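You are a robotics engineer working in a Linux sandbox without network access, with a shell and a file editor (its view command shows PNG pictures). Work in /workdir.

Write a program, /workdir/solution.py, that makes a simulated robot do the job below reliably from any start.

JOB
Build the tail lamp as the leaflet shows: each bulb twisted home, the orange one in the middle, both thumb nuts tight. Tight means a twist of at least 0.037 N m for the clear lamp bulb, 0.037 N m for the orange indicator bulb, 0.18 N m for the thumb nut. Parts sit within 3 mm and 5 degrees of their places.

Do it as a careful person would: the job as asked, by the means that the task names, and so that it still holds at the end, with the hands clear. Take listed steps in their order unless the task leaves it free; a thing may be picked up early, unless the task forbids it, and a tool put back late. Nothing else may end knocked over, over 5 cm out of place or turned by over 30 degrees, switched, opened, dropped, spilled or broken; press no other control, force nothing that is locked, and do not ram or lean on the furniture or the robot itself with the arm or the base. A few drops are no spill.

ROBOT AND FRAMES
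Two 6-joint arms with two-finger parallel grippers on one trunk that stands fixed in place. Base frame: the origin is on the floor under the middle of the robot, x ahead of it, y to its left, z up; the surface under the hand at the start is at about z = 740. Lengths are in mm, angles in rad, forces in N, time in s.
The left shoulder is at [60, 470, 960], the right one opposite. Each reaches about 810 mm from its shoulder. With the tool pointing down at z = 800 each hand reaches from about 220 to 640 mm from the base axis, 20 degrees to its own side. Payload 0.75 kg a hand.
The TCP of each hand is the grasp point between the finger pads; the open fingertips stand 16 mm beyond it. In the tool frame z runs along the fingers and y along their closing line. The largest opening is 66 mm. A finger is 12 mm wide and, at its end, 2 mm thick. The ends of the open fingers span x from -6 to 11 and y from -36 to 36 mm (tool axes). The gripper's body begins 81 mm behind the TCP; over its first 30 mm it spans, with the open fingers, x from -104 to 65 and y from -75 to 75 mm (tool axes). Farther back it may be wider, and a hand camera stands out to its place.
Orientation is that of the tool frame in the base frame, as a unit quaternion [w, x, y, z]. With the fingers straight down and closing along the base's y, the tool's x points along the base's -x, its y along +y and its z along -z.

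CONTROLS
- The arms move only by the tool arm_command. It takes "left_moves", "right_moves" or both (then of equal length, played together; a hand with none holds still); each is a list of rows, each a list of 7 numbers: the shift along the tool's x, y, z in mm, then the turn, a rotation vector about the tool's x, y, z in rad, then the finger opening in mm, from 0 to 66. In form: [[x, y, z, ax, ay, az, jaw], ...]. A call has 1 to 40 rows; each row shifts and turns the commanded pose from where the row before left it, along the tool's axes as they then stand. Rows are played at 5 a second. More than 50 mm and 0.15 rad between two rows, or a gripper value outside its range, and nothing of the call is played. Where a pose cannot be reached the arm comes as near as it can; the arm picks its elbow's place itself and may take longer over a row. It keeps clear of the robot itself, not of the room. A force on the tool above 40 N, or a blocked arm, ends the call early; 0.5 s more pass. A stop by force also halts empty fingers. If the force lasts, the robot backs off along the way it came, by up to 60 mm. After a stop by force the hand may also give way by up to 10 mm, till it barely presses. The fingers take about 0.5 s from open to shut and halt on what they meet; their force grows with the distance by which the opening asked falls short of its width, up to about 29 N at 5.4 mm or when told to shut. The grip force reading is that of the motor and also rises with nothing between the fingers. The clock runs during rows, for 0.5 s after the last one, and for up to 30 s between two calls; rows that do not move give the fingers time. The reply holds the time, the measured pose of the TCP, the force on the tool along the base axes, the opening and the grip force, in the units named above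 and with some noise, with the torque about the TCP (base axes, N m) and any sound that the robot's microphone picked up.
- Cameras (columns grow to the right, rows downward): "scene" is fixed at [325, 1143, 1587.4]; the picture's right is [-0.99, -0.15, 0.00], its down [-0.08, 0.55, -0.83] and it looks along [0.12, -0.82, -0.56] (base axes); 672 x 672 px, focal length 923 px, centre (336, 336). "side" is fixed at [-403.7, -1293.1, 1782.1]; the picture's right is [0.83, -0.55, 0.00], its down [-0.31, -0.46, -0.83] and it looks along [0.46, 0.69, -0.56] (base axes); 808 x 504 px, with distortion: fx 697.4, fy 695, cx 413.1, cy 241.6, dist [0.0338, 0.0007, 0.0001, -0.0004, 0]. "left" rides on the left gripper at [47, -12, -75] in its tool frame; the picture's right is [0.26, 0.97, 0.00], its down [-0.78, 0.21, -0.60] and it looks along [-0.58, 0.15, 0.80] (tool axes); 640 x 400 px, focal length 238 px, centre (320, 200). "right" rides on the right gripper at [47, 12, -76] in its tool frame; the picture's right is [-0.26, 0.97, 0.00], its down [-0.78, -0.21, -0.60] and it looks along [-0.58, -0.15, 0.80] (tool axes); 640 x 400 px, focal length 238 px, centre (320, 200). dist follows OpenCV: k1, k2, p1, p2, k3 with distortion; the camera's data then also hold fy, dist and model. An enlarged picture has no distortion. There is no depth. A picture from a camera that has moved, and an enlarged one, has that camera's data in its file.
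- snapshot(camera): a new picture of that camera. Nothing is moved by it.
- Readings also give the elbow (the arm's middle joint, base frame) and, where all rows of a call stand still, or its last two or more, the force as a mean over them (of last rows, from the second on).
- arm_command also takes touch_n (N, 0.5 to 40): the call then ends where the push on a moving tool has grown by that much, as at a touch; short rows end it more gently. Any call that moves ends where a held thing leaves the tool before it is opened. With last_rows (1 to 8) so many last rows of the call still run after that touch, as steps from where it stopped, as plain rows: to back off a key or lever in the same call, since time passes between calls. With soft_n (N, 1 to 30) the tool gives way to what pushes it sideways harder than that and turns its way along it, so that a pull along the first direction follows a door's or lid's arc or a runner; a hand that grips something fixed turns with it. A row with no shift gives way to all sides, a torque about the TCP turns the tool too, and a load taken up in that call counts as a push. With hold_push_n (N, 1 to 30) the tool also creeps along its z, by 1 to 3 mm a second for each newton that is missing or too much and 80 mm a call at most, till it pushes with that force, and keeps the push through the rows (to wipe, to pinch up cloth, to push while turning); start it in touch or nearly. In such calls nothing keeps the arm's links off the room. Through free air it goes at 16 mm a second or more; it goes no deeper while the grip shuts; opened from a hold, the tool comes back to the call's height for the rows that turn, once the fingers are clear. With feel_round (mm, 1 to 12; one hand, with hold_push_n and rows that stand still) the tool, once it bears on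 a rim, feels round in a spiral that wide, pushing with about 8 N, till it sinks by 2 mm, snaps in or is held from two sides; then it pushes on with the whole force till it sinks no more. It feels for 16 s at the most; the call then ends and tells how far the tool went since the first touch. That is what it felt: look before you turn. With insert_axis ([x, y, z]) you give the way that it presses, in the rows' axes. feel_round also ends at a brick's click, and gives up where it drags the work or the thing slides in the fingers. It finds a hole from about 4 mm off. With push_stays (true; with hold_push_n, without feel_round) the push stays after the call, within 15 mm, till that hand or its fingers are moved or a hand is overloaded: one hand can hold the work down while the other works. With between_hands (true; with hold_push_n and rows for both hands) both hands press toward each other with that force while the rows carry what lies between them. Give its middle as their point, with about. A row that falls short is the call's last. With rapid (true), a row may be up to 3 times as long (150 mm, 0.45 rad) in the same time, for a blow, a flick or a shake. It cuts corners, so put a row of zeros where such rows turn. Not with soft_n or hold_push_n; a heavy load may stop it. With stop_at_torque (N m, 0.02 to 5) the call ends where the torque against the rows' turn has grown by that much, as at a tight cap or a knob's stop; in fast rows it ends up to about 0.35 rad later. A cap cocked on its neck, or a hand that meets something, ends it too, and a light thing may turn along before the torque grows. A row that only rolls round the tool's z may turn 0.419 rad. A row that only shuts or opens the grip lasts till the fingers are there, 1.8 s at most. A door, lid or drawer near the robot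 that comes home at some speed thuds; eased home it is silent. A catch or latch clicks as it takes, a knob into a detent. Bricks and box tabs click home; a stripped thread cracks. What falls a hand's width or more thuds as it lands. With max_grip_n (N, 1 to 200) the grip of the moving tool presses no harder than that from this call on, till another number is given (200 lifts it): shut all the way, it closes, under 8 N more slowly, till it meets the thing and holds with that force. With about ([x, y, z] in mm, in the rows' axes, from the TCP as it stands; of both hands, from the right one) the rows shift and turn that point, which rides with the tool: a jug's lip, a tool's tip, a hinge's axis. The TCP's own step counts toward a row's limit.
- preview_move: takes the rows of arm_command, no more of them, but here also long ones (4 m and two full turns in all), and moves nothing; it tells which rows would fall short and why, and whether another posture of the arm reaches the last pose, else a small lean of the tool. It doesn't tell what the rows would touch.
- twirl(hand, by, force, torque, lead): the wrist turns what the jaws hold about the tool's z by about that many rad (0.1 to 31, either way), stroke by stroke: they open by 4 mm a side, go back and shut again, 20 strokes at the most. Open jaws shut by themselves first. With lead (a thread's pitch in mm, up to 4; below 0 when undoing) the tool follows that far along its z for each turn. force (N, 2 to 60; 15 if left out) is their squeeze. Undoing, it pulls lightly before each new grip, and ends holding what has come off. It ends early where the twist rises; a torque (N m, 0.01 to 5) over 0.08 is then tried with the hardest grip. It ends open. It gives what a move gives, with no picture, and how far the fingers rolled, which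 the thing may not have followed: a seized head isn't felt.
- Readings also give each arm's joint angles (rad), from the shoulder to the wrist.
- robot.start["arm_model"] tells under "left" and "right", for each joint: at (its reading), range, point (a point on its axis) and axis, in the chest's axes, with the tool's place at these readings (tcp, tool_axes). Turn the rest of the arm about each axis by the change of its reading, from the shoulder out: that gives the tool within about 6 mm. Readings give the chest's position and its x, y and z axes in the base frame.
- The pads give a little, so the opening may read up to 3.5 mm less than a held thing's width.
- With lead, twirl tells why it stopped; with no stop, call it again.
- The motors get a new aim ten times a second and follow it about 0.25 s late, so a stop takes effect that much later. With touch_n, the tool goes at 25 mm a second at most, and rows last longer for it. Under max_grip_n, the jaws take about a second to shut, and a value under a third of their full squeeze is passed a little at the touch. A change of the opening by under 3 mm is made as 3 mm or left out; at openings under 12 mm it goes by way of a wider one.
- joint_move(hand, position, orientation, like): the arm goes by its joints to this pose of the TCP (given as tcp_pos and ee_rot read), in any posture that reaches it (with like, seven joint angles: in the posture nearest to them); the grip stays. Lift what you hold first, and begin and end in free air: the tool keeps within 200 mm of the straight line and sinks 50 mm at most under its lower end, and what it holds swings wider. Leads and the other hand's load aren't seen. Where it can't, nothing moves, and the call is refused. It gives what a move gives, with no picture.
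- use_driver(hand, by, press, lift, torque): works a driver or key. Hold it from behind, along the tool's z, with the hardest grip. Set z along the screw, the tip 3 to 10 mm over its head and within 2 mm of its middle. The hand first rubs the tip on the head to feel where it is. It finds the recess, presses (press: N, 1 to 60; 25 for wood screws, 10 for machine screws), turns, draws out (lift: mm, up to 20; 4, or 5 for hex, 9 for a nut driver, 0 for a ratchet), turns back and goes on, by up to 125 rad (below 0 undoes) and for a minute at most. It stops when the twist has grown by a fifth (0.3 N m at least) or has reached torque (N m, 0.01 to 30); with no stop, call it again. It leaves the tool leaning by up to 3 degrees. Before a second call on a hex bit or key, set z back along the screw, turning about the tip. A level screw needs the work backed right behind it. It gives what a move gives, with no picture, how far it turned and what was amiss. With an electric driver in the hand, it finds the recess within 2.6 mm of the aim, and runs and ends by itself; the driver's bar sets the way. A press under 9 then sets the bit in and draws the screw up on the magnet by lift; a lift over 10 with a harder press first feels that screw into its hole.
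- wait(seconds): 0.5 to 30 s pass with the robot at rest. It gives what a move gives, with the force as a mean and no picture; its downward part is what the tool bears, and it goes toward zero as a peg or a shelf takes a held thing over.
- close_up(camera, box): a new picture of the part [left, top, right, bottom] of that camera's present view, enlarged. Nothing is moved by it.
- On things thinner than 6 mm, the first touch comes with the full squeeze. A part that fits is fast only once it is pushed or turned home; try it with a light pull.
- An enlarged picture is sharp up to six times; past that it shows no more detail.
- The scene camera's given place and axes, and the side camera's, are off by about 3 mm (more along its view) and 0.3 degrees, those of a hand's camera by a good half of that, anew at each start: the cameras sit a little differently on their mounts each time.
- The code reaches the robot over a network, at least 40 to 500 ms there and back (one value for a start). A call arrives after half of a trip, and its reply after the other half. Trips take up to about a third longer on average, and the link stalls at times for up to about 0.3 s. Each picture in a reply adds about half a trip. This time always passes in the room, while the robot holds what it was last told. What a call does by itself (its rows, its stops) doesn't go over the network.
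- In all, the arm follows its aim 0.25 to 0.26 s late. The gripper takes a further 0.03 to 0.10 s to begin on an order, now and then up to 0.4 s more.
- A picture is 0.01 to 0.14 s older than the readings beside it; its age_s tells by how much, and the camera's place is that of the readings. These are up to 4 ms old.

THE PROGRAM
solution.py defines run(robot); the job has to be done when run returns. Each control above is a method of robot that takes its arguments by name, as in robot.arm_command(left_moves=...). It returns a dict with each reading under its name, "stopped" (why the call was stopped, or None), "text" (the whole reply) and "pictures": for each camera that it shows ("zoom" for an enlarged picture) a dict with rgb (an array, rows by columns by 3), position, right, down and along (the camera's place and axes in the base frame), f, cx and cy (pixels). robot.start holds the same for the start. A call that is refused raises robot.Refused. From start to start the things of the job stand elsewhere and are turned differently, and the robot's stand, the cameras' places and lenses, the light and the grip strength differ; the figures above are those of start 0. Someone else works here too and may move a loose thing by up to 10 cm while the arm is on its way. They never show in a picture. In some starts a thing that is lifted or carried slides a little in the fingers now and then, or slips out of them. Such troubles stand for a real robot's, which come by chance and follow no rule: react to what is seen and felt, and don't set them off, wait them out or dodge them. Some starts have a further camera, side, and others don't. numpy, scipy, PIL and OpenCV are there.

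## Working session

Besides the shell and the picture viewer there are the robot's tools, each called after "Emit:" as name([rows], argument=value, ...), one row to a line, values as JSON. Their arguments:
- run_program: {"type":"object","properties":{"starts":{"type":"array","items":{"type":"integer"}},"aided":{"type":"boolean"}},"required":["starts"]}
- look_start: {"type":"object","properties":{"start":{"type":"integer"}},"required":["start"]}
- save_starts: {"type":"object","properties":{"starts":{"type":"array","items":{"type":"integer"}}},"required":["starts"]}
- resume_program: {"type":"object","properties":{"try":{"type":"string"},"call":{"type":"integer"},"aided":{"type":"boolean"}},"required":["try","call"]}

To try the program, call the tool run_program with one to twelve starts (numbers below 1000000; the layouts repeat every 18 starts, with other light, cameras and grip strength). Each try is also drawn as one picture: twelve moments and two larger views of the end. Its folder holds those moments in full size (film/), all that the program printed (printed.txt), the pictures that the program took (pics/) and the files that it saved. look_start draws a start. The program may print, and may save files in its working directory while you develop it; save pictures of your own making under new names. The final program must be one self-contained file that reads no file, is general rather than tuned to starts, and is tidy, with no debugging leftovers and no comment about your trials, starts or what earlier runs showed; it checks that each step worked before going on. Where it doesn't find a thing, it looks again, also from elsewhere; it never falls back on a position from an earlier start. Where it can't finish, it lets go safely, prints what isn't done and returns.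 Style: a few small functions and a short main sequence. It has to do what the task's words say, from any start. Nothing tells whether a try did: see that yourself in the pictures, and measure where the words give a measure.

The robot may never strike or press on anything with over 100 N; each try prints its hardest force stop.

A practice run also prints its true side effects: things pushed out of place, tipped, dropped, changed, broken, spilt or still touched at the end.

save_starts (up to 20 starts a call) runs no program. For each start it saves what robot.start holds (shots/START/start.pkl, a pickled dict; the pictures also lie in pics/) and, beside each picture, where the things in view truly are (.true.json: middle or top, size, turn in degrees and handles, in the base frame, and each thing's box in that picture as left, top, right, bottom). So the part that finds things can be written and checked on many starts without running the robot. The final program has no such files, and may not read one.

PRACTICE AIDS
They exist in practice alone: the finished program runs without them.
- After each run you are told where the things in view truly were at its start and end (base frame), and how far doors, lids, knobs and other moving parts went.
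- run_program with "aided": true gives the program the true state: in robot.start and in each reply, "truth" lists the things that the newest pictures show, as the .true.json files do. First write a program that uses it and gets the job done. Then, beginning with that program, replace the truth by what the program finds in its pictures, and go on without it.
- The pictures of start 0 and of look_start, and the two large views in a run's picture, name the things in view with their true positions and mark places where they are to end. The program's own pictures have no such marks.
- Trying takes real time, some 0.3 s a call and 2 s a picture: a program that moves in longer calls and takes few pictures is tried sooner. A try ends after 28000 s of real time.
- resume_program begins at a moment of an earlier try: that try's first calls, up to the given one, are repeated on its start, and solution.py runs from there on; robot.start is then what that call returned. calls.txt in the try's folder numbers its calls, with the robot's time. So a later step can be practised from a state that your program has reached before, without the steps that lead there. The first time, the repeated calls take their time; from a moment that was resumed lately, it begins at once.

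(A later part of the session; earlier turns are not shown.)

Emit:
run_program(starts=[0,1,3,7,12,14,16,17], aided=true)

```text
start 0: the program did not end by itself; ended at 265 s after 103 calls; force stops 0; side effects: none; picture: runs/040_start0/film.png
truly, at the start (base frame, mm): lamp housing middle [505.0, 3.0, 763.0], turned -87.0 degrees; red lens middle [448.0, 238.0, 762.0], turned -97.0 degrees; orange lens middle [442.0, 394.0, 762.0], turned -88.0 degrees; clear lens middle [382.0, 74.0, 762.0], turned 47.0 degrees; lamp bezel middle [665.0, -129.0, 744.0], turned -92.0 degrees; clear lamp bulb middle [393.0, -409.0, 751.0], turned 45.0 degrees; orange indicator bulb middle [639.0, -369.0, 751.0], turned 174.0 degrees; clear lamp bulb middle [418.0, -257.0, 751.0], turned -84.0 degrees; thumb nut middle [362.0, -151.0, 748.0], turned -166.0 degrees; thumb nut middle [377.0, -499.0, 748.0], turned 7.0 degrees; bulb block middle [500.0, -340.0, 748.0], turned -90.0 degrees
truly, at the end (base frame, mm): lamp housing middle [505.0, 3.0, 763.0], turned -87.0 degrees; red lens middle [448.0, 238.0, 762.0], turned -97.0 degrees; orange lens middle [442.0, 394.0, 762.0], turned -88.0 degrees; clear lens middle [382.0, 74.0, 762.0], turned 47.0 degrees; lamp bezel middle [665.0, -129.0, 744.0], turned -92.0 degrees; clear lamp bulb middle [393.0, -409.0, 751.0], turned 45.0 degrees; orange indicator bulb middle [639.0, -369.0, 751.0], turned 174.0 degrees; clear lamp bulb middle [418.0, -257.0, 751.0], turned -84.0 degrees; thumb nut middle [362.0, -151.0, 748.0], turned -166.0 degrees; thumb nut middle [377.0, -499.0, 748.0], turned 7.0 degrees; bulb block middle [500.0, -340.0, 748.0], turned -90.0 degrees

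start 1: the program ran to its end; ended at 3212 s after 1694 calls; force stops 0; side effects: none; picture: runs/040_start1/film.png
truly, at the start (base frame, mm): lamp housing middle [490.0, 88.0, 763.0], turned -81.0 degrees; red lens middle [354.0, 427.0, 762.0], turned 93.0 degrees; orange lens middle [366.0, 192.0, 762.0], turned 92.0 degrees; clear lens middle [513.0, 346.0, 762.0], turned 177.0 degrees; lamp bezel middle [638.0, 225.0, 744.0], turned -101.0 degrees; clear lamp bulb middle [380.0, -270.0, 751.0], turned -121.0 degrees; orange indicator bulb middle [562.0, -259.0, 751.0], turned -36.0 degrees; clear lamp bulb middle [323.0, -134.0, 751.0], turned -149.0 degrees; thumb nut middle [289.0, -54.0, 748.0], turned 82.0 degrees; thumb nut middle [381.0, 14.0, 748.0], turned 34.0 degrees; bulb block middle [450.0, -240.0, 748.0], turned -90.0 degrees
truly, at the end (base frame, mm): lamp housing middle [482.0, 106.0, 763.0], turned -90.0 degrees; red lens middle [482.0, 165.0, 778.0], turned -180.0 degrees; orange lens middle [482.0, 97.0, 778.0], turned -90.0 degrees; clear lens middle [482.0, 29.0, 778.0], turned -180.0 degrees; lamp bezel middle [482.0, 98.0, 766.0], turned -90.0 degrees; clear lamp bulb middle [482.0, 30.0, 770.0], turned 77.0 degrees; orange indicator bulb middle [482.0, 98.0, 770.0], turned 116.0 degrees; clear lamp bulb middle [482.0, 166.0, 770.0], turned -6.0 degrees; thumb nut middle [482.0, -37.0, 779.0], turned -112.0 degrees; thumb nut middle [482.0, 233.0, 779.0], turned -15.0 degrees; bulb block middle [450.0, -240.0, 748.0], turned -90.0 degrees
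2697 tighten, nut: stopped in row 4 (right hand): the held thing left the tool; the commanded pose is now the measured one
2813 tighten, nut: stopped in row 4 (right hand): the held thing left the tool; the commanded pose is now the measured one
2912 tighten, nut: stopped in row 4 (right hand): the held thing left the tool; the commanded pose is now the measured one
3003 tighten, nut: stopped in row 3 (right hand): the held thing left the tool; the commanded pose is now the measured one
3112 tighten, nut: stopped in row 4 (right hand): the held thing left the tool; the commanded pose is now the measured one
3193 tighten, nut: stopped in row 3 (right hand): the held thing left the tool; the commanded pose is now the measured one
3193 Not done: tighten, nut

start 3: the program ran to its end; ended at 3491 s after 1768 calls; force stops 0; side effects: none; picture: runs/040_start3/film.png
truly, at the start (base frame, mm): lamp housing middle [244.0, 135.0, 763.0], turned -85.0 degrees; red lens middle [277.0, 430.0, 762.0], turned -161.0 degrees; orange lens middle [430.0, 212.0, 762.0], turned 178.0 degrees; clear lens middle [479.0, 413.0, 762.0], turned -79.0 degrees; lamp bezel middle [481.0, -39.0, 744.0], turned -104.0 degrees; clear lamp bulb middle [432.0, -275.0, 751.0], turned -44.0 degrees; orange indicator bulb middle [366.0, -409.0, 751.0], turned -79.0 degrees; clear lamp bulb middle [247.0, -81.0, 751.0], turned 81.0 degrees; thumb nut middle [365.0, 1.0, 748.0], turned 153.0 degrees; thumb nut middle [495.0, -258.0, 748.0], turned 35.0 degrees; bulb block middle [350.0, -240.0, 748.0], turned -90.0 degrees
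truly, at the end (base frame, mm): lamp housing middle [267.0, 146.0, 763.0], turned -95.0 degrees; red lens middle [272.0, 205.0, 778.0], turned 85.0 degrees; orange lens middle [267.0, 137.0, 778.0], turned 175.0 degrees; clear lens middle [261.0, 69.0, 778.0], turned -95.0 degrees; lamp bezel middle [267.0, 137.0, 766.0], turned -95.0 degrees; clear lamp bulb middle [261.0, 69.0, 770.0], turned -46.0 degrees; orange indicator bulb middle [267.0, 137.0, 770.0], turned 31.0 degrees; clear lamp bulb middle [272.0, 205.0, 770.0], turned -76.0 degrees; thumb nut middle [278.0, 272.0, 779.0], turned -17.0 degrees; thumb nut middle [256.0, 3.0, 779.0], turned 113.0 degrees; bulb block middle [350.0, -240.0, 748.0], turned -90.0 degrees
669 survey, housing: the clear lens is nowhere to be seen
1477 tighten, orange bulb: the orange bulb turns without getting tight
1787 tighten, clear bulb: the clear bulb turns without getting tight
2614 tighten, nut: stopped in row 3 (left hand): the held thing left the tool; the commanded pose is now the measured one
2694 tighten, nut: stopped in row 5 (left hand): the held thing left the tool; the commanded pose is now the measured one
2773 tighten, nut: stopped in row 4 (left hand): the held thing left the tool; the commanded pose is now the measured one
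2952 start_nut, nut: the housing is not seen where it should be

start 7: the program ran to its end; ended at 895 s after 440 calls; force stops 0; side effects: none; picture: runs/040_start7/film.png
truly, at the start (base frame, mm): lamp housing middle [317.0, -62.0, 763.0], turned 76.0 degrees; red lens middle [241.0, 305.0, 762.0], turned 71.0 degrees; orange lens middle [271.0, 207.0, 762.0], turned 20.0 degrees; clear lens middle [473.0, 317.0, 762.0], turned -11.0 degrees; lamp bezel middle [479.0, -130.0, 744.0], turned -94.0 degrees; clear lamp bulb middle [585.0, -114.0, 751.0], turned 39.0 degrees; orange indicator bulb middle [275.0, -263.0, 751.0], turned 42.0 degrees; clear lamp bulb middle [268.0, -521.0, 751.0], turned -93.0 degrees; thumb nut middle [236.0, -392.0, 748.0], turned 141.0 degrees; thumb nut middle [240.0, -335.0, 748.0], turned -50.0 degrees; bulb block middle [350.0, -340.0, 748.0], turned -90.0 degrees; leaflet middle [752.0, -32.0, 873.0], turned -100.0 degrees
truly, at the end (base frame, mm): lamp housing middle [317.0, -56.0, 763.0], turned 74.0 degrees; red lens middle [241.0, 305.0, 762.0], turned 71.0 degrees; orange lens middle [271.0, 207.0, 762.0], turned 20.0 degrees; clear lens middle [473.0, 317.0, 762.0], turned -11.0 degrees; lamp bezel middle [479.0, -130.0, 744.0], turned -94.0 degrees; clear lamp bulb middle [585.0, -114.0, 751.0], turned 39.0 degrees; orange indicator bulb middle [395.0, -71.0, 751.0], turned 160.0 degrees; clear lamp bulb middle [300.0, -114.0, 770.0], turned 19.0 degrees; thumb nut middle [236.0, -392.0, 748.0], turned 141.0 degrees; thumb nut middle [240.0, -335.0, 748.0], turned -50.0 degrees; bulb block middle [350.0, -340.0, 748.0], turned -90.0 degrees
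599 insert_bulb, orange bulb: the right hand stays 19 mm off its aim
723 insert_bulb, orange bulb: the orange bulb does not go into its socket
788 insert_bulb, orange bulb: the orange bulb is not seen where it should be
828 insert_bulb, orange bulb: the right hand stays 45 mm off its aim
858 insert_bulb, orange bulb: the right hand stays 46 mm off its aim
888 insert_bulb, orange bulb: the right hand stays 43 mm off its aim
888 Not done: insert_bulb, orange bulb
888 Not done: tighten, orange bulb
888 Not done: insert_bulb, clear bulb
888 Not done: tighten, clear bulb
888 Not done: seat_lens, red lens
888 Not done: seat_lens, orange lens
888 Not done: seat_lens, clear lens
888 Not done: lay_bezel, bezel
888 Not done: start_nut, nut
888 Not done: tighten, nut
888 Not done: start_nut, nut
888 Not done: tighten, nut

start 12: the program ran to its end; ended at 2721 s after 1282 calls; force stops 0; side effects: none; picture: runs/040_start12/film.png
truly, at the start (base frame, mm): lamp housing middle [415.0, 50.0, 763.0], turned 116.0 degrees; red lens middle [477.0, 330.0, 762.0], turned -94.0 degrees; orange lens middle [332.0, 262.0, 762.0], turned -2.0 degrees; clear lens middle [367.0, 424.0, 762.0], turned 93.0 degrees; lamp bezel middle [583.0, 156.0, 744.0], turned 87.0 degrees; clear lamp bulb middle [459.0, -397.0, 751.0], turned -83.0 degrees; orange indicator bulb middle [596.0, -114.0, 751.0], turned -110.0 degrees; clear lamp bulb middle [337.0, -230.0, 751.0], turned -55.0 degrees; thumb nut middle [555.0, -229.0, 748.0], turned -169.0 degrees; thumb nut middle [542.0, -177.0, 748.0], turned 71.0 degrees; bulb block middle [450.0, -240.0, 748.0], turned -90.0 degrees
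truly, at the end (base frame, mm): lamp housing middle [412.0, 49.0, 763.0], turned 112.0 degrees; red lens middle [434.0, -6.0, 778.0], turned 112.0 degrees; orange lens middle [409.0, 57.0, 778.0], turned -158.0 degrees; clear lens middle [383.0, 120.0, 778.0], turned 22.0 degrees; lamp bezel middle [409.0, 58.0, 766.0], turned 112.0 degrees; clear lamp bulb middle [435.0, -6.0, 770.0], turned 55.0 degrees; orange indicator bulb middle [409.0, 57.0, 770.0], turned 7.0 degrees; clear lamp bulb middle [383.0, 120.0, 770.0], turned 164.0 degrees; thumb nut middle [460.0, -68.0, 779.0], turned -164.0 degrees; thumb nut middle [329.0, 242.0, 748.0], turned -87.0 degrees
1302 lay_bezel, bezel: the bezel cannot be put in place as it is held
1938 tighten, nut: stopped in row 4 (right hand): the held thing left the tool; the commanded pose is now the measured one
2075 tighten, nut: stopped in row 5 (right hand): the held thing left the tool; the commanded pose is now the measured one
2200 tighten, nut: stopped in row 5 (right hand): the held thing left the tool; the commanded pose is now the measured one
2401 start_nut, nut: the housing is not seen where it should be
2463 start_nut, nut: the housing is not seen where it should be
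2519 start_nut, nut: the housing is not seen where it should be
2578 start_nut, nut: the housing is not seen where it should be
2634 start_nut, nut: the housing is not seen where it should be
2694 start_nut, nut: the housing is not seen where it should be
2694 Not done: start_nut, nut
2694 Not done: tighten, nut

start 14: the program did not end by itself; ended at 241 s after 103 calls; force stops 0; side effects: none; picture: runs/040_start14/film.png
truly, at the start (base frame, mm): lamp housing middle [429.0, 125.0, 763.0], turned -90.0 degrees; red lens middle [499.0, 376.0, 762.0], turned 7.0 degrees; orange lens middle [413.0, 375.0, 762.0], turned -180.0 degrees; clear lens middle [642.0, 273.0, 762.0], turned -165.0 degrees; lamp bezel middle [622.0, 56.0, 744.0], turned -86.0 degrees; clear lamp bulb middle [321.0, 113.0, 751.0], turned -87.0 degrees; orange indicator bulb middle [330.0, -256.0, 751.0], turned -61.0 degrees; clear lamp bulb middle [527.0, 223.0, 751.0], turned 89.0 degrees; thumb nut middle [302.0, -163.0, 748.0], turned -85.0 degrees; thumb nut middle [528.0, 45.0, 748.0], turned 17.0 degrees; bulb block middle [450.0, -140.0, 748.0], turned -90.0 degrees
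truly, at the end (base frame, mm): lamp housing middle [429.0, 125.0, 763.0], turned -90.0 degrees; red lens middle [499.0, 376.0, 762.0], turned 7.0 degrees; orange lens middle [413.0, 375.0, 762.0], turned -180.0 degrees; clear lens middle [642.0, 273.0, 762.0], turned -165.0 degrees; lamp bezel middle [622.0, 56.0, 744.0], turned -86.0 degrees; clear lamp bulb middle [321.0, 113.0, 751.0], turned -87.0 degrees; orange indicator bulb middle [330.0, -256.0, 751.0], turned -61.0 degrees; clear lamp bulb middle [527.0, 223.0, 751.0], turned 89.0 degrees; thumb nut middle [302.0, -163.0, 748.0], turned -85.0 degrees; thumb nut middle [528.0, 45.0, 748.0], turned 17.0 degrees; leaflet middle [833.0, 113.0, 873.0], turned -97.0 degrees

start 16: the program ran to its end; ended at 1522 s after 726 calls; force stops 0; side effects: none; picture: runs/040_start16/film.png
truly, at the start (base frame, mm): lamp housing middle [301.0, -32.0, 763.0], turned 116.0 degrees; red lens middle [369.0, 195.0, 762.0], turned -87.0 degrees; orange lens middle [259.0, 254.0, 762.0], turned 160.0 degrees; clear lens middle [478.0, 168.0, 762.0], turned -150.0 degrees; lamp bezel middle [513.0, -82.0, 744.0], turned -88.0 degrees; clear lamp bulb middle [436.0, -405.0, 751.0], turned -106.0 degrees; orange indicator bulb middle [252.0, -261.0, 751.0], turned 122.0 degrees; clear lamp bulb middle [411.0, -279.0, 751.0], turned -72.0 degrees; thumb nut middle [240.0, -541.0, 748.0], turned 80.0 degrees; thumb nut middle [287.0, -365.0, 748.0], turned 89.0 degrees; bulb block middle [350.0, -390.0, 748.0], turned -90.0 degrees
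truly, at the end (base frame, mm): lamp housing middle [301.0, -37.0, 763.0], turned 116.0 degrees; red lens middle [369.0, 195.0, 762.0], turned -87.0 degrees; orange lens middle [259.0, 254.0, 762.0], turned 160.0 degrees; clear lens middle [478.0, 168.0, 762.0], turned -150.0 degrees; lamp bezel middle [513.0, -82.0, 744.0], turned -88.0 degrees; clear lamp bulb middle [327.0, -90.0, 770.0], turned 55.0 degrees; orange indicator bulb middle [297.0, -29.0, 771.0], turned -1.0 degrees; clear lamp bulb middle [411.0, -279.0, 751.0], turned -72.0 degrees; thumb nut middle [240.0, -541.0, 748.0], turned 80.0 degrees; thumb nut middle [287.0, -365.0, 748.0], turned 89.0 degrees; bulb block middle [350.0, -390.0, 748.0], turned -90.0 degrees
580 tighten, clear bulb: the clear bulb turns without getting tight
704 tighten, clear bulb: the clear bulb turns without getting tight
828 tighten, clear bulb: the clear bulb turns without getting tight
1023 insert_bulb, orange bulb: the right hand stays 19 mm off its aim
1173 insert_bulb, orange bulb: the orange bulb sits 6 mm off its place
1224 insert_bulb, orange bulb: the orange bulb slipped out of the fingers
1420 insert_bulb, orange bulb: no hand can get at the orange bulb
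1475 insert_bulb, orange bulb: no hand can get at the orange bulb
1513 insert_bulb, orange bulb: no hand can get at the orange bulb
1513 Not done: insert_bulb, orange bulb
1513 Not done: tighten, orange bulb
1513 Not done: insert_bulb, clear bulb
1513 Not done: tighten, clear bulb
1513 Not done: seat_lens, red lens
1513 Not done: seat_lens, orange lens
1513 Not done: seat_lens, clear lens
1513 Not done: lay_bezel, bezel
1513 Not done: start_nut, nut
1513 Not done: tighten, nut
1513 Not done: start_nut, nut
1513 Not done: tighten, nut

start 17: the program did not end by itself; ended at 238 s after 103 calls; force stops 0; side effects: none; picture: runs/040_start17/film.png
truly, at the start (base frame, mm): lamp housing middle [344.0, 152.0, 763.0], turned 76.0 degrees; red lens middle [508.0, 383.0, 762.0], turned 19.0 degrees; orange lens middle [263.0, 496.0, 762.0], turned 0.0 degrees; clear lens middle [355.0, 481.0, 762.0], turned -108.0 degrees; lamp bezel middle [534.0, -21.0, 744.0], turned 89.0 degrees; clear lamp bulb middle [240.0, -142.0, 751.0], turned 78.0 degrees; orange indicator bulb middle [447.0, -107.0, 751.0], turned -27.0 degrees; clear lamp bulb middle [219.0, -233.0, 751.0], turned 145.0 degrees; thumb nut middle [367.0, -54.0, 748.0], turned -22.0 degrees; thumb nut middle [228.0, 23.0, 748.0], turned 31.0 degrees; bulb block middle [350.0, -190.0, 748.0], turned -90.0 degrees; leaflet middle [743.0, 113.0, 873.0], turned -86.0 degrees
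truly, at the end (base frame, mm): lamp housing middle [344.0, 152.0, 763.0], turned 76.0 degrees; red lens middle [508.0, 383.0, 762.0], turned 19.0 degrees; orange lens middle [263.0, 496.0, 762.0], turned 0.0 degrees; clear lens middle [355.0, 481.0, 762.0], turned -108.0 degrees; lamp bezel middle [534.0, -21.0, 744.0], turned 89.0 degrees; clear lamp bulb middle [240.0, -142.0, 751.0], turned 78.0 degrees; orange indicator bulb middle [447.0, -107.0, 751.0], turned -27.0 degrees; clear lamp bulb middle [219.0, -233.0, 751.0], turned 145.0 degrees; thumb nut middle [367.0, -54.0, 748.0], turned -22.0 degrees; thumb nut middle [228.0, 23.0, 748.0], turned 31.0 degrees; leaflet middle [743.0, 113.0, 873.0], turned -86.0 degrees
```

```bash
cd /workdir; for n in 0 14 17; do tail -3 runs/040_start$n/log.txt | cut -c1-200; cat runs/040_start$n/printed.txt | tail -3; tail -1 runs/040_start$n/calls.txt; done; free -m; cat /sys/fs/cgroup/memory.max /sys/fs/cgroup/memory.peak /sys/fs/cgroup/memory.events 2>/dev/null | tr '\n' ' '; df -h /workdir | tail -1; du -sh runs
```

```text
    13   cand HOUSINGS [509.3 -11.4] 0.61/0.94 0.40/0.93 0.31/0.56 #1
    80   cal left 12 [ 0.   0.  -0.8 -0.9 -0.1 -0.6]
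   166   cal right 12 [-0.5 -0.3 -0.2  1.   1.8  1. ]
103 265.1 s snapshot
    14   cand HOUSINGS [427.8 125.3] 0.56/0.83 0.30/0.56 0.22/0.48 #1
    80   cal left 12 [ 0.6 -0.2  0.1 -1.8 -1.7 -0.2]
   156   cal right 12 [ 0.3 -0.2 -0.  -0.6  0.8 -1.8]
103 240.4 s snapshot
    13   cand HOUSINGS [345.7 158.5] 0.88/0.98 0.36/0.64 0.32/0.61 #2
    90   cal left 12 [-0.5  0.2 -0.4  1.2 -1.7  2.6]
   154   cal right 12 [-1.2  0.3  0.   2.7 -1.5  4.7]
103 238.2 s snapshot
               total        used        free      shared  buff/cache   available
Mem:            3984         322        3540          13         346        3662
Swap:              0           0           0
/dev/vda        252G  4.5G   77G   6% /
2.3G	runs
```

```bash
cd /workdir && grep -h stroke runs/040_start16/log.txt | head -8 | cut -c1-150; echo; awk '$1>2050' runs/040_start1/log.txt | grep -E "stroke|range" | tail -22| cut -c1-150; echo; awk '$1>1320 && $1<1480 || $1>2500' runs/040_start3/log.txt | grep -E "stroke|range" | cut -c1-150
```

```text
   580    stroke 7 10 17 9 -1 | 8(w24.5 g27.0) 3 9 9 9 9 10 4 10 6 8 9 9 4 4 4 8 7 8 7 12 7 10 8 10 8 7 14 10 2 5 5 7 5 7 7 13 7 6 9 8 9 7 -5 [-1.4 -1
   704    stroke 3 7 8 8 -16 | 13(w24.5 g27.4) 13 14 13 11 10 8 13 12 12 9 8 9 7 13 13 8 8 8 19 4 5 12 18 8 16 12 7 -7 [-2.9 -3.4 -7.5]
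   828    stroke 18 4 7 8 -10 | 14(w24.5 g27.1) 16 14 11 14 15 13 14 8 11 9 11 9 10 12 8 9 9 14 10 8 13 8 13 7 9 8 8 -8 [-0.5 -1.6 -4.9]
   931    stroke 18 -1 15 7 -9 | 8(w24.5 g26.4) 14 12 7 13 5 0 7 11 12 9 13 10 14 10 44 -12 [ 1.2 -2.2  0.5]
   944    stroke | 49(w24.5 g27.1) -15 [0.5 0.  0.1]

  2597    stroke | 14(w26.4 g24.0) 17 16 12 13 12 -12 [ 2.2 -0.2  0.3]
  2616    stroke | 15(w26.4 g23.8) 19 16 18 17 18 -16 [-0.4  2.2  3.6]
  2636    stroke | 16(w26.4 g24.0) 16 18 16 18 18 -14 [ 0.6 -2.9 -5. ]
  2655    stroke | 15(w26.4 g24.3) 20 17 18 17 13 -14 [-3.7 -0.4 -1. ]
  2676    stroke | 23(w26.4 g24.0) 30 36 21 51 -12 [1.4 0.9 1.2]
  2697    stroke | 17(w25.2 g24.3) 32 30 [-8.5 10.5 -1.6]
  2730   range right [ 0.8  1.3  0.4  0.   1.3 -2.3] 1.4 lean 6.0
  2771    stroke 10 9 9 12 -9 | 37(w27.3 g23.6) -15 [-0.3  0.2  1. ]
  2781    stroke | 31(w27.3 g23.9) 19 40 -14 [-1.1  1.3  2.2]
  2799    stroke | 17(w26.4 g23.9) 16 24 45 -8 [ 1.3 -0.8  1.3]
  2813    stroke | 33(w27.3 g24.3) 14 [-9.2  7.  -3.2]
  2848   range right [ 0.8  1.3  0.4  0.   1.3 -2.4] 1.6 lean 5.0
  2896    stroke 12 12 8 19 -12 | 36(w26.7 g24.1) 33 26 28 51 -11 [-1.3  0.5 -3.8]
  2912    stroke | 30(w26.1 g24.0) 18 11 [-7.5  9.4 -4. ]
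  2946   range right [ 0.8  1.3  0.4  0.   1.3 -2.4] 1.6 lean 5.0
  2982    stroke 13 11 1 11 -11 | 38(w26.4 g24.3) -13 [ 0.6 -0.6 -0.6]
  3003    stroke | 34(w26.1 g23.6) 27 29 10 [-11.2  11.3  -0.2]
  3038   range right [ 0.8  1.3  0.4  0.   1.3 -2.4] 1.6 lean 5.0
  3090    stroke 12 15 7 9 -12 | 35(w26.4 g24.0) 33 19 26 47 -11 [-0.2  2.8 -1.3]
  3112    stroke | 27(w26.1 g23.9) 9 21 [-9.5 11.2 -0.1]
  3148   range right [ 0.8  1.3  0.4  0.   1.4 -2.6] 2.1 lean 3.0
  3193    stroke 12 16 14 10 -11 | 14(w26.4 g24.1) 22 21 28 [-7.9  8.  -4.4]

  1323   refit_load orange bulb q0.83 n73 at [ 366.9 -398.3  782.9] d [ 0.4 -0.7 -0.8  1.4 -1.1  0.7] true [ 367. -408.  782.] y-84 t80 #51
  1329   refit_load orange bulb q0.80 n71 at [254.6 125.1 809.1] d [-1.2 -1.9 -1.6 -0.2  0.1 -0. ] true [251. 123. 800.] y-95 t2 #52
  1374   confirm orange bulb q0.67 n125 at [249.8 127.9 780.2] d [ 1.2  0.9 -0.7 -1.3  0.  -0.3] true [246. 126. 771.] y-95 t0 #55
  1376 == 4 tighten orange bulb (call 576)
  1387   range left [-1.1  0.6  1.7 -0.   0.8 -2.7] 2.4 lean 0.0
  1395   tighten orange bulb q0.64 n65 at [250.6 128.7 779.4] d [-0.7  0.9 -0.8  1.2 -0.1  0.1] true [246. 126. 771.] y-94 t0 #56
  1448    stroke 8 12 16 16 -16 | 10(w24.4 g23.2) 15 15 14 14 20 17 19 18 -8 16 17 17 15 19 20 4 15 17 -12 [-0.6  2.6 -3.8]
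  1477    stroke | 6(w24.4 g23.0) 15 19 13 20 17 7 9 10 20 17 23 32 -8 [ 1.1 -2.   1.4]
  1477 !! tighten, orange bulb: the orange bulb turns without getting tight
  2525    stroke | 16(w26.6 g22.9) 17 23 17 14 7 8 19 20 12 19 17 18 21 22 22 20 20 10 7 19 21 -11 [ 0.2 -1.8 -0.1]
  2576    stroke | 12(w26.3 g22.7) 16 25 24 24 9 12 9 18 11 10 10 17 6 8 9 20 17 24 24 25 21 -5 [-1.2 -2.7 -0.4]
  2605    stroke | 11(w25.9 g22.8) 18 24 21 17 8 7 12 18 17 18 42 -17 [ 0.1 -0.2 -0.2]
  2614    stroke | 37(w25.9 g23.0) 10 29 16 [ 2.4  9.  -2.2]
  2655   range left [-0.8  0.4  2.2 -0.   0.6 -2.7] 5.4 lean 0.0
  2694    stroke 18 20 17 11 -7 | 17(w26.3 g23.2) 24 7 34 [ 1.7 10.4 -1.8]
  2733   range left [-0.8  0.4  2.2 -0.   0.6 -2.7] 5.4 lean 0.0
  2773    stroke 10 17 19 17 -14 | 21(w26.6 g23.2) 26 36 26 20 20 [ 1.7  3.  -2.1]
  2814   range left [-0.7  0.4  2.1 -0.   0.6 -2.7] 5.4 lean 0.0
  2848    stroke -9 5 18 16 -5 | 36(w26.6 g22.8) -4 [-0.   1.3 -0.1]
  2856    stroke | 39(w27.0 g23.4) -17 [ 0.1 -0.7 -0.2]
  3047   range right [ 1.2  0.9  1.1  0.   1.1 -2.7] 5.4 lean 0.0
  3126    stroke 16 11 12 16 -19 | 10(w26.3 g22.8) 19 19 18 16 21 23 17 12 17 17 13 18 9 12 14 24 20 19 24 20 18 -15 [ 0.  -0.6  2.3]
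  3174    stroke | 22(w26.3 g22.8) 13 16 17 19 11 22 21 17 7 20 19 20 17 18 18 19 17 21 10 10 13 -13 [-1.8  0.6 -2.8]
  3230    stroke | 10(w27.0 g22.9) 17 19 20 19 19 24 16 13 23 15 22 12 16 17 10 19 21 18 13 21 10 -7 [-0.9 -2.6 -4.1]
  3279    stroke | 18(w27.0 g23.1) 12 14 17 11 14 16 13 13 15 13 18 12 16 18 15 17 20 9 19 15 13 -10 [1.4 1.2 1.3]
  3329    stroke | 14(w26.3 g22.8) 21 19 14 16 13 14 17 11 13 15 14 15 13 12 12 12 16 15 16 14 11 -14 [ 0.6 -0.7  0.6]
  3378    stroke | 17(w26.6 g23.4) 19 10 11 12 18 7 17 21 20 21 18 14 16 17 12 13 14 12 11 13 14 -18 [-2.  -1.2 -1. ]
  3429    stroke | 15(w27.0 g22.7) 14 10 12 23 12 11 9 13 13 10 12 13 20 10 9 12 13 20 20 22 21 -18 [ 0.9 -0.6 -1.2]
  3456    stroke | 19(w26.6 g23.0) 20 14 21 11 11 15 46 -7 [-2.5  0.1 -1. ]
  3466    stroke | 38(w26.3 g23.1) 40 -17 [-0.1 -1.6 -0.1]
```

```bash
cd /workdir && wc -l src/*.py dev/h1.py
```

```text
   94 src/a_geom.py
  184 src/b_shapes.py
  180 src/c_vision.py
  249 src/d_arm.py
  184 src/e_plan.py
   63 src/f_cal.py
  118 src/g_find.py
  252 src/h_steps.py
   43 src/i_main.py
   98 dev/h1.py
 1465 total
```

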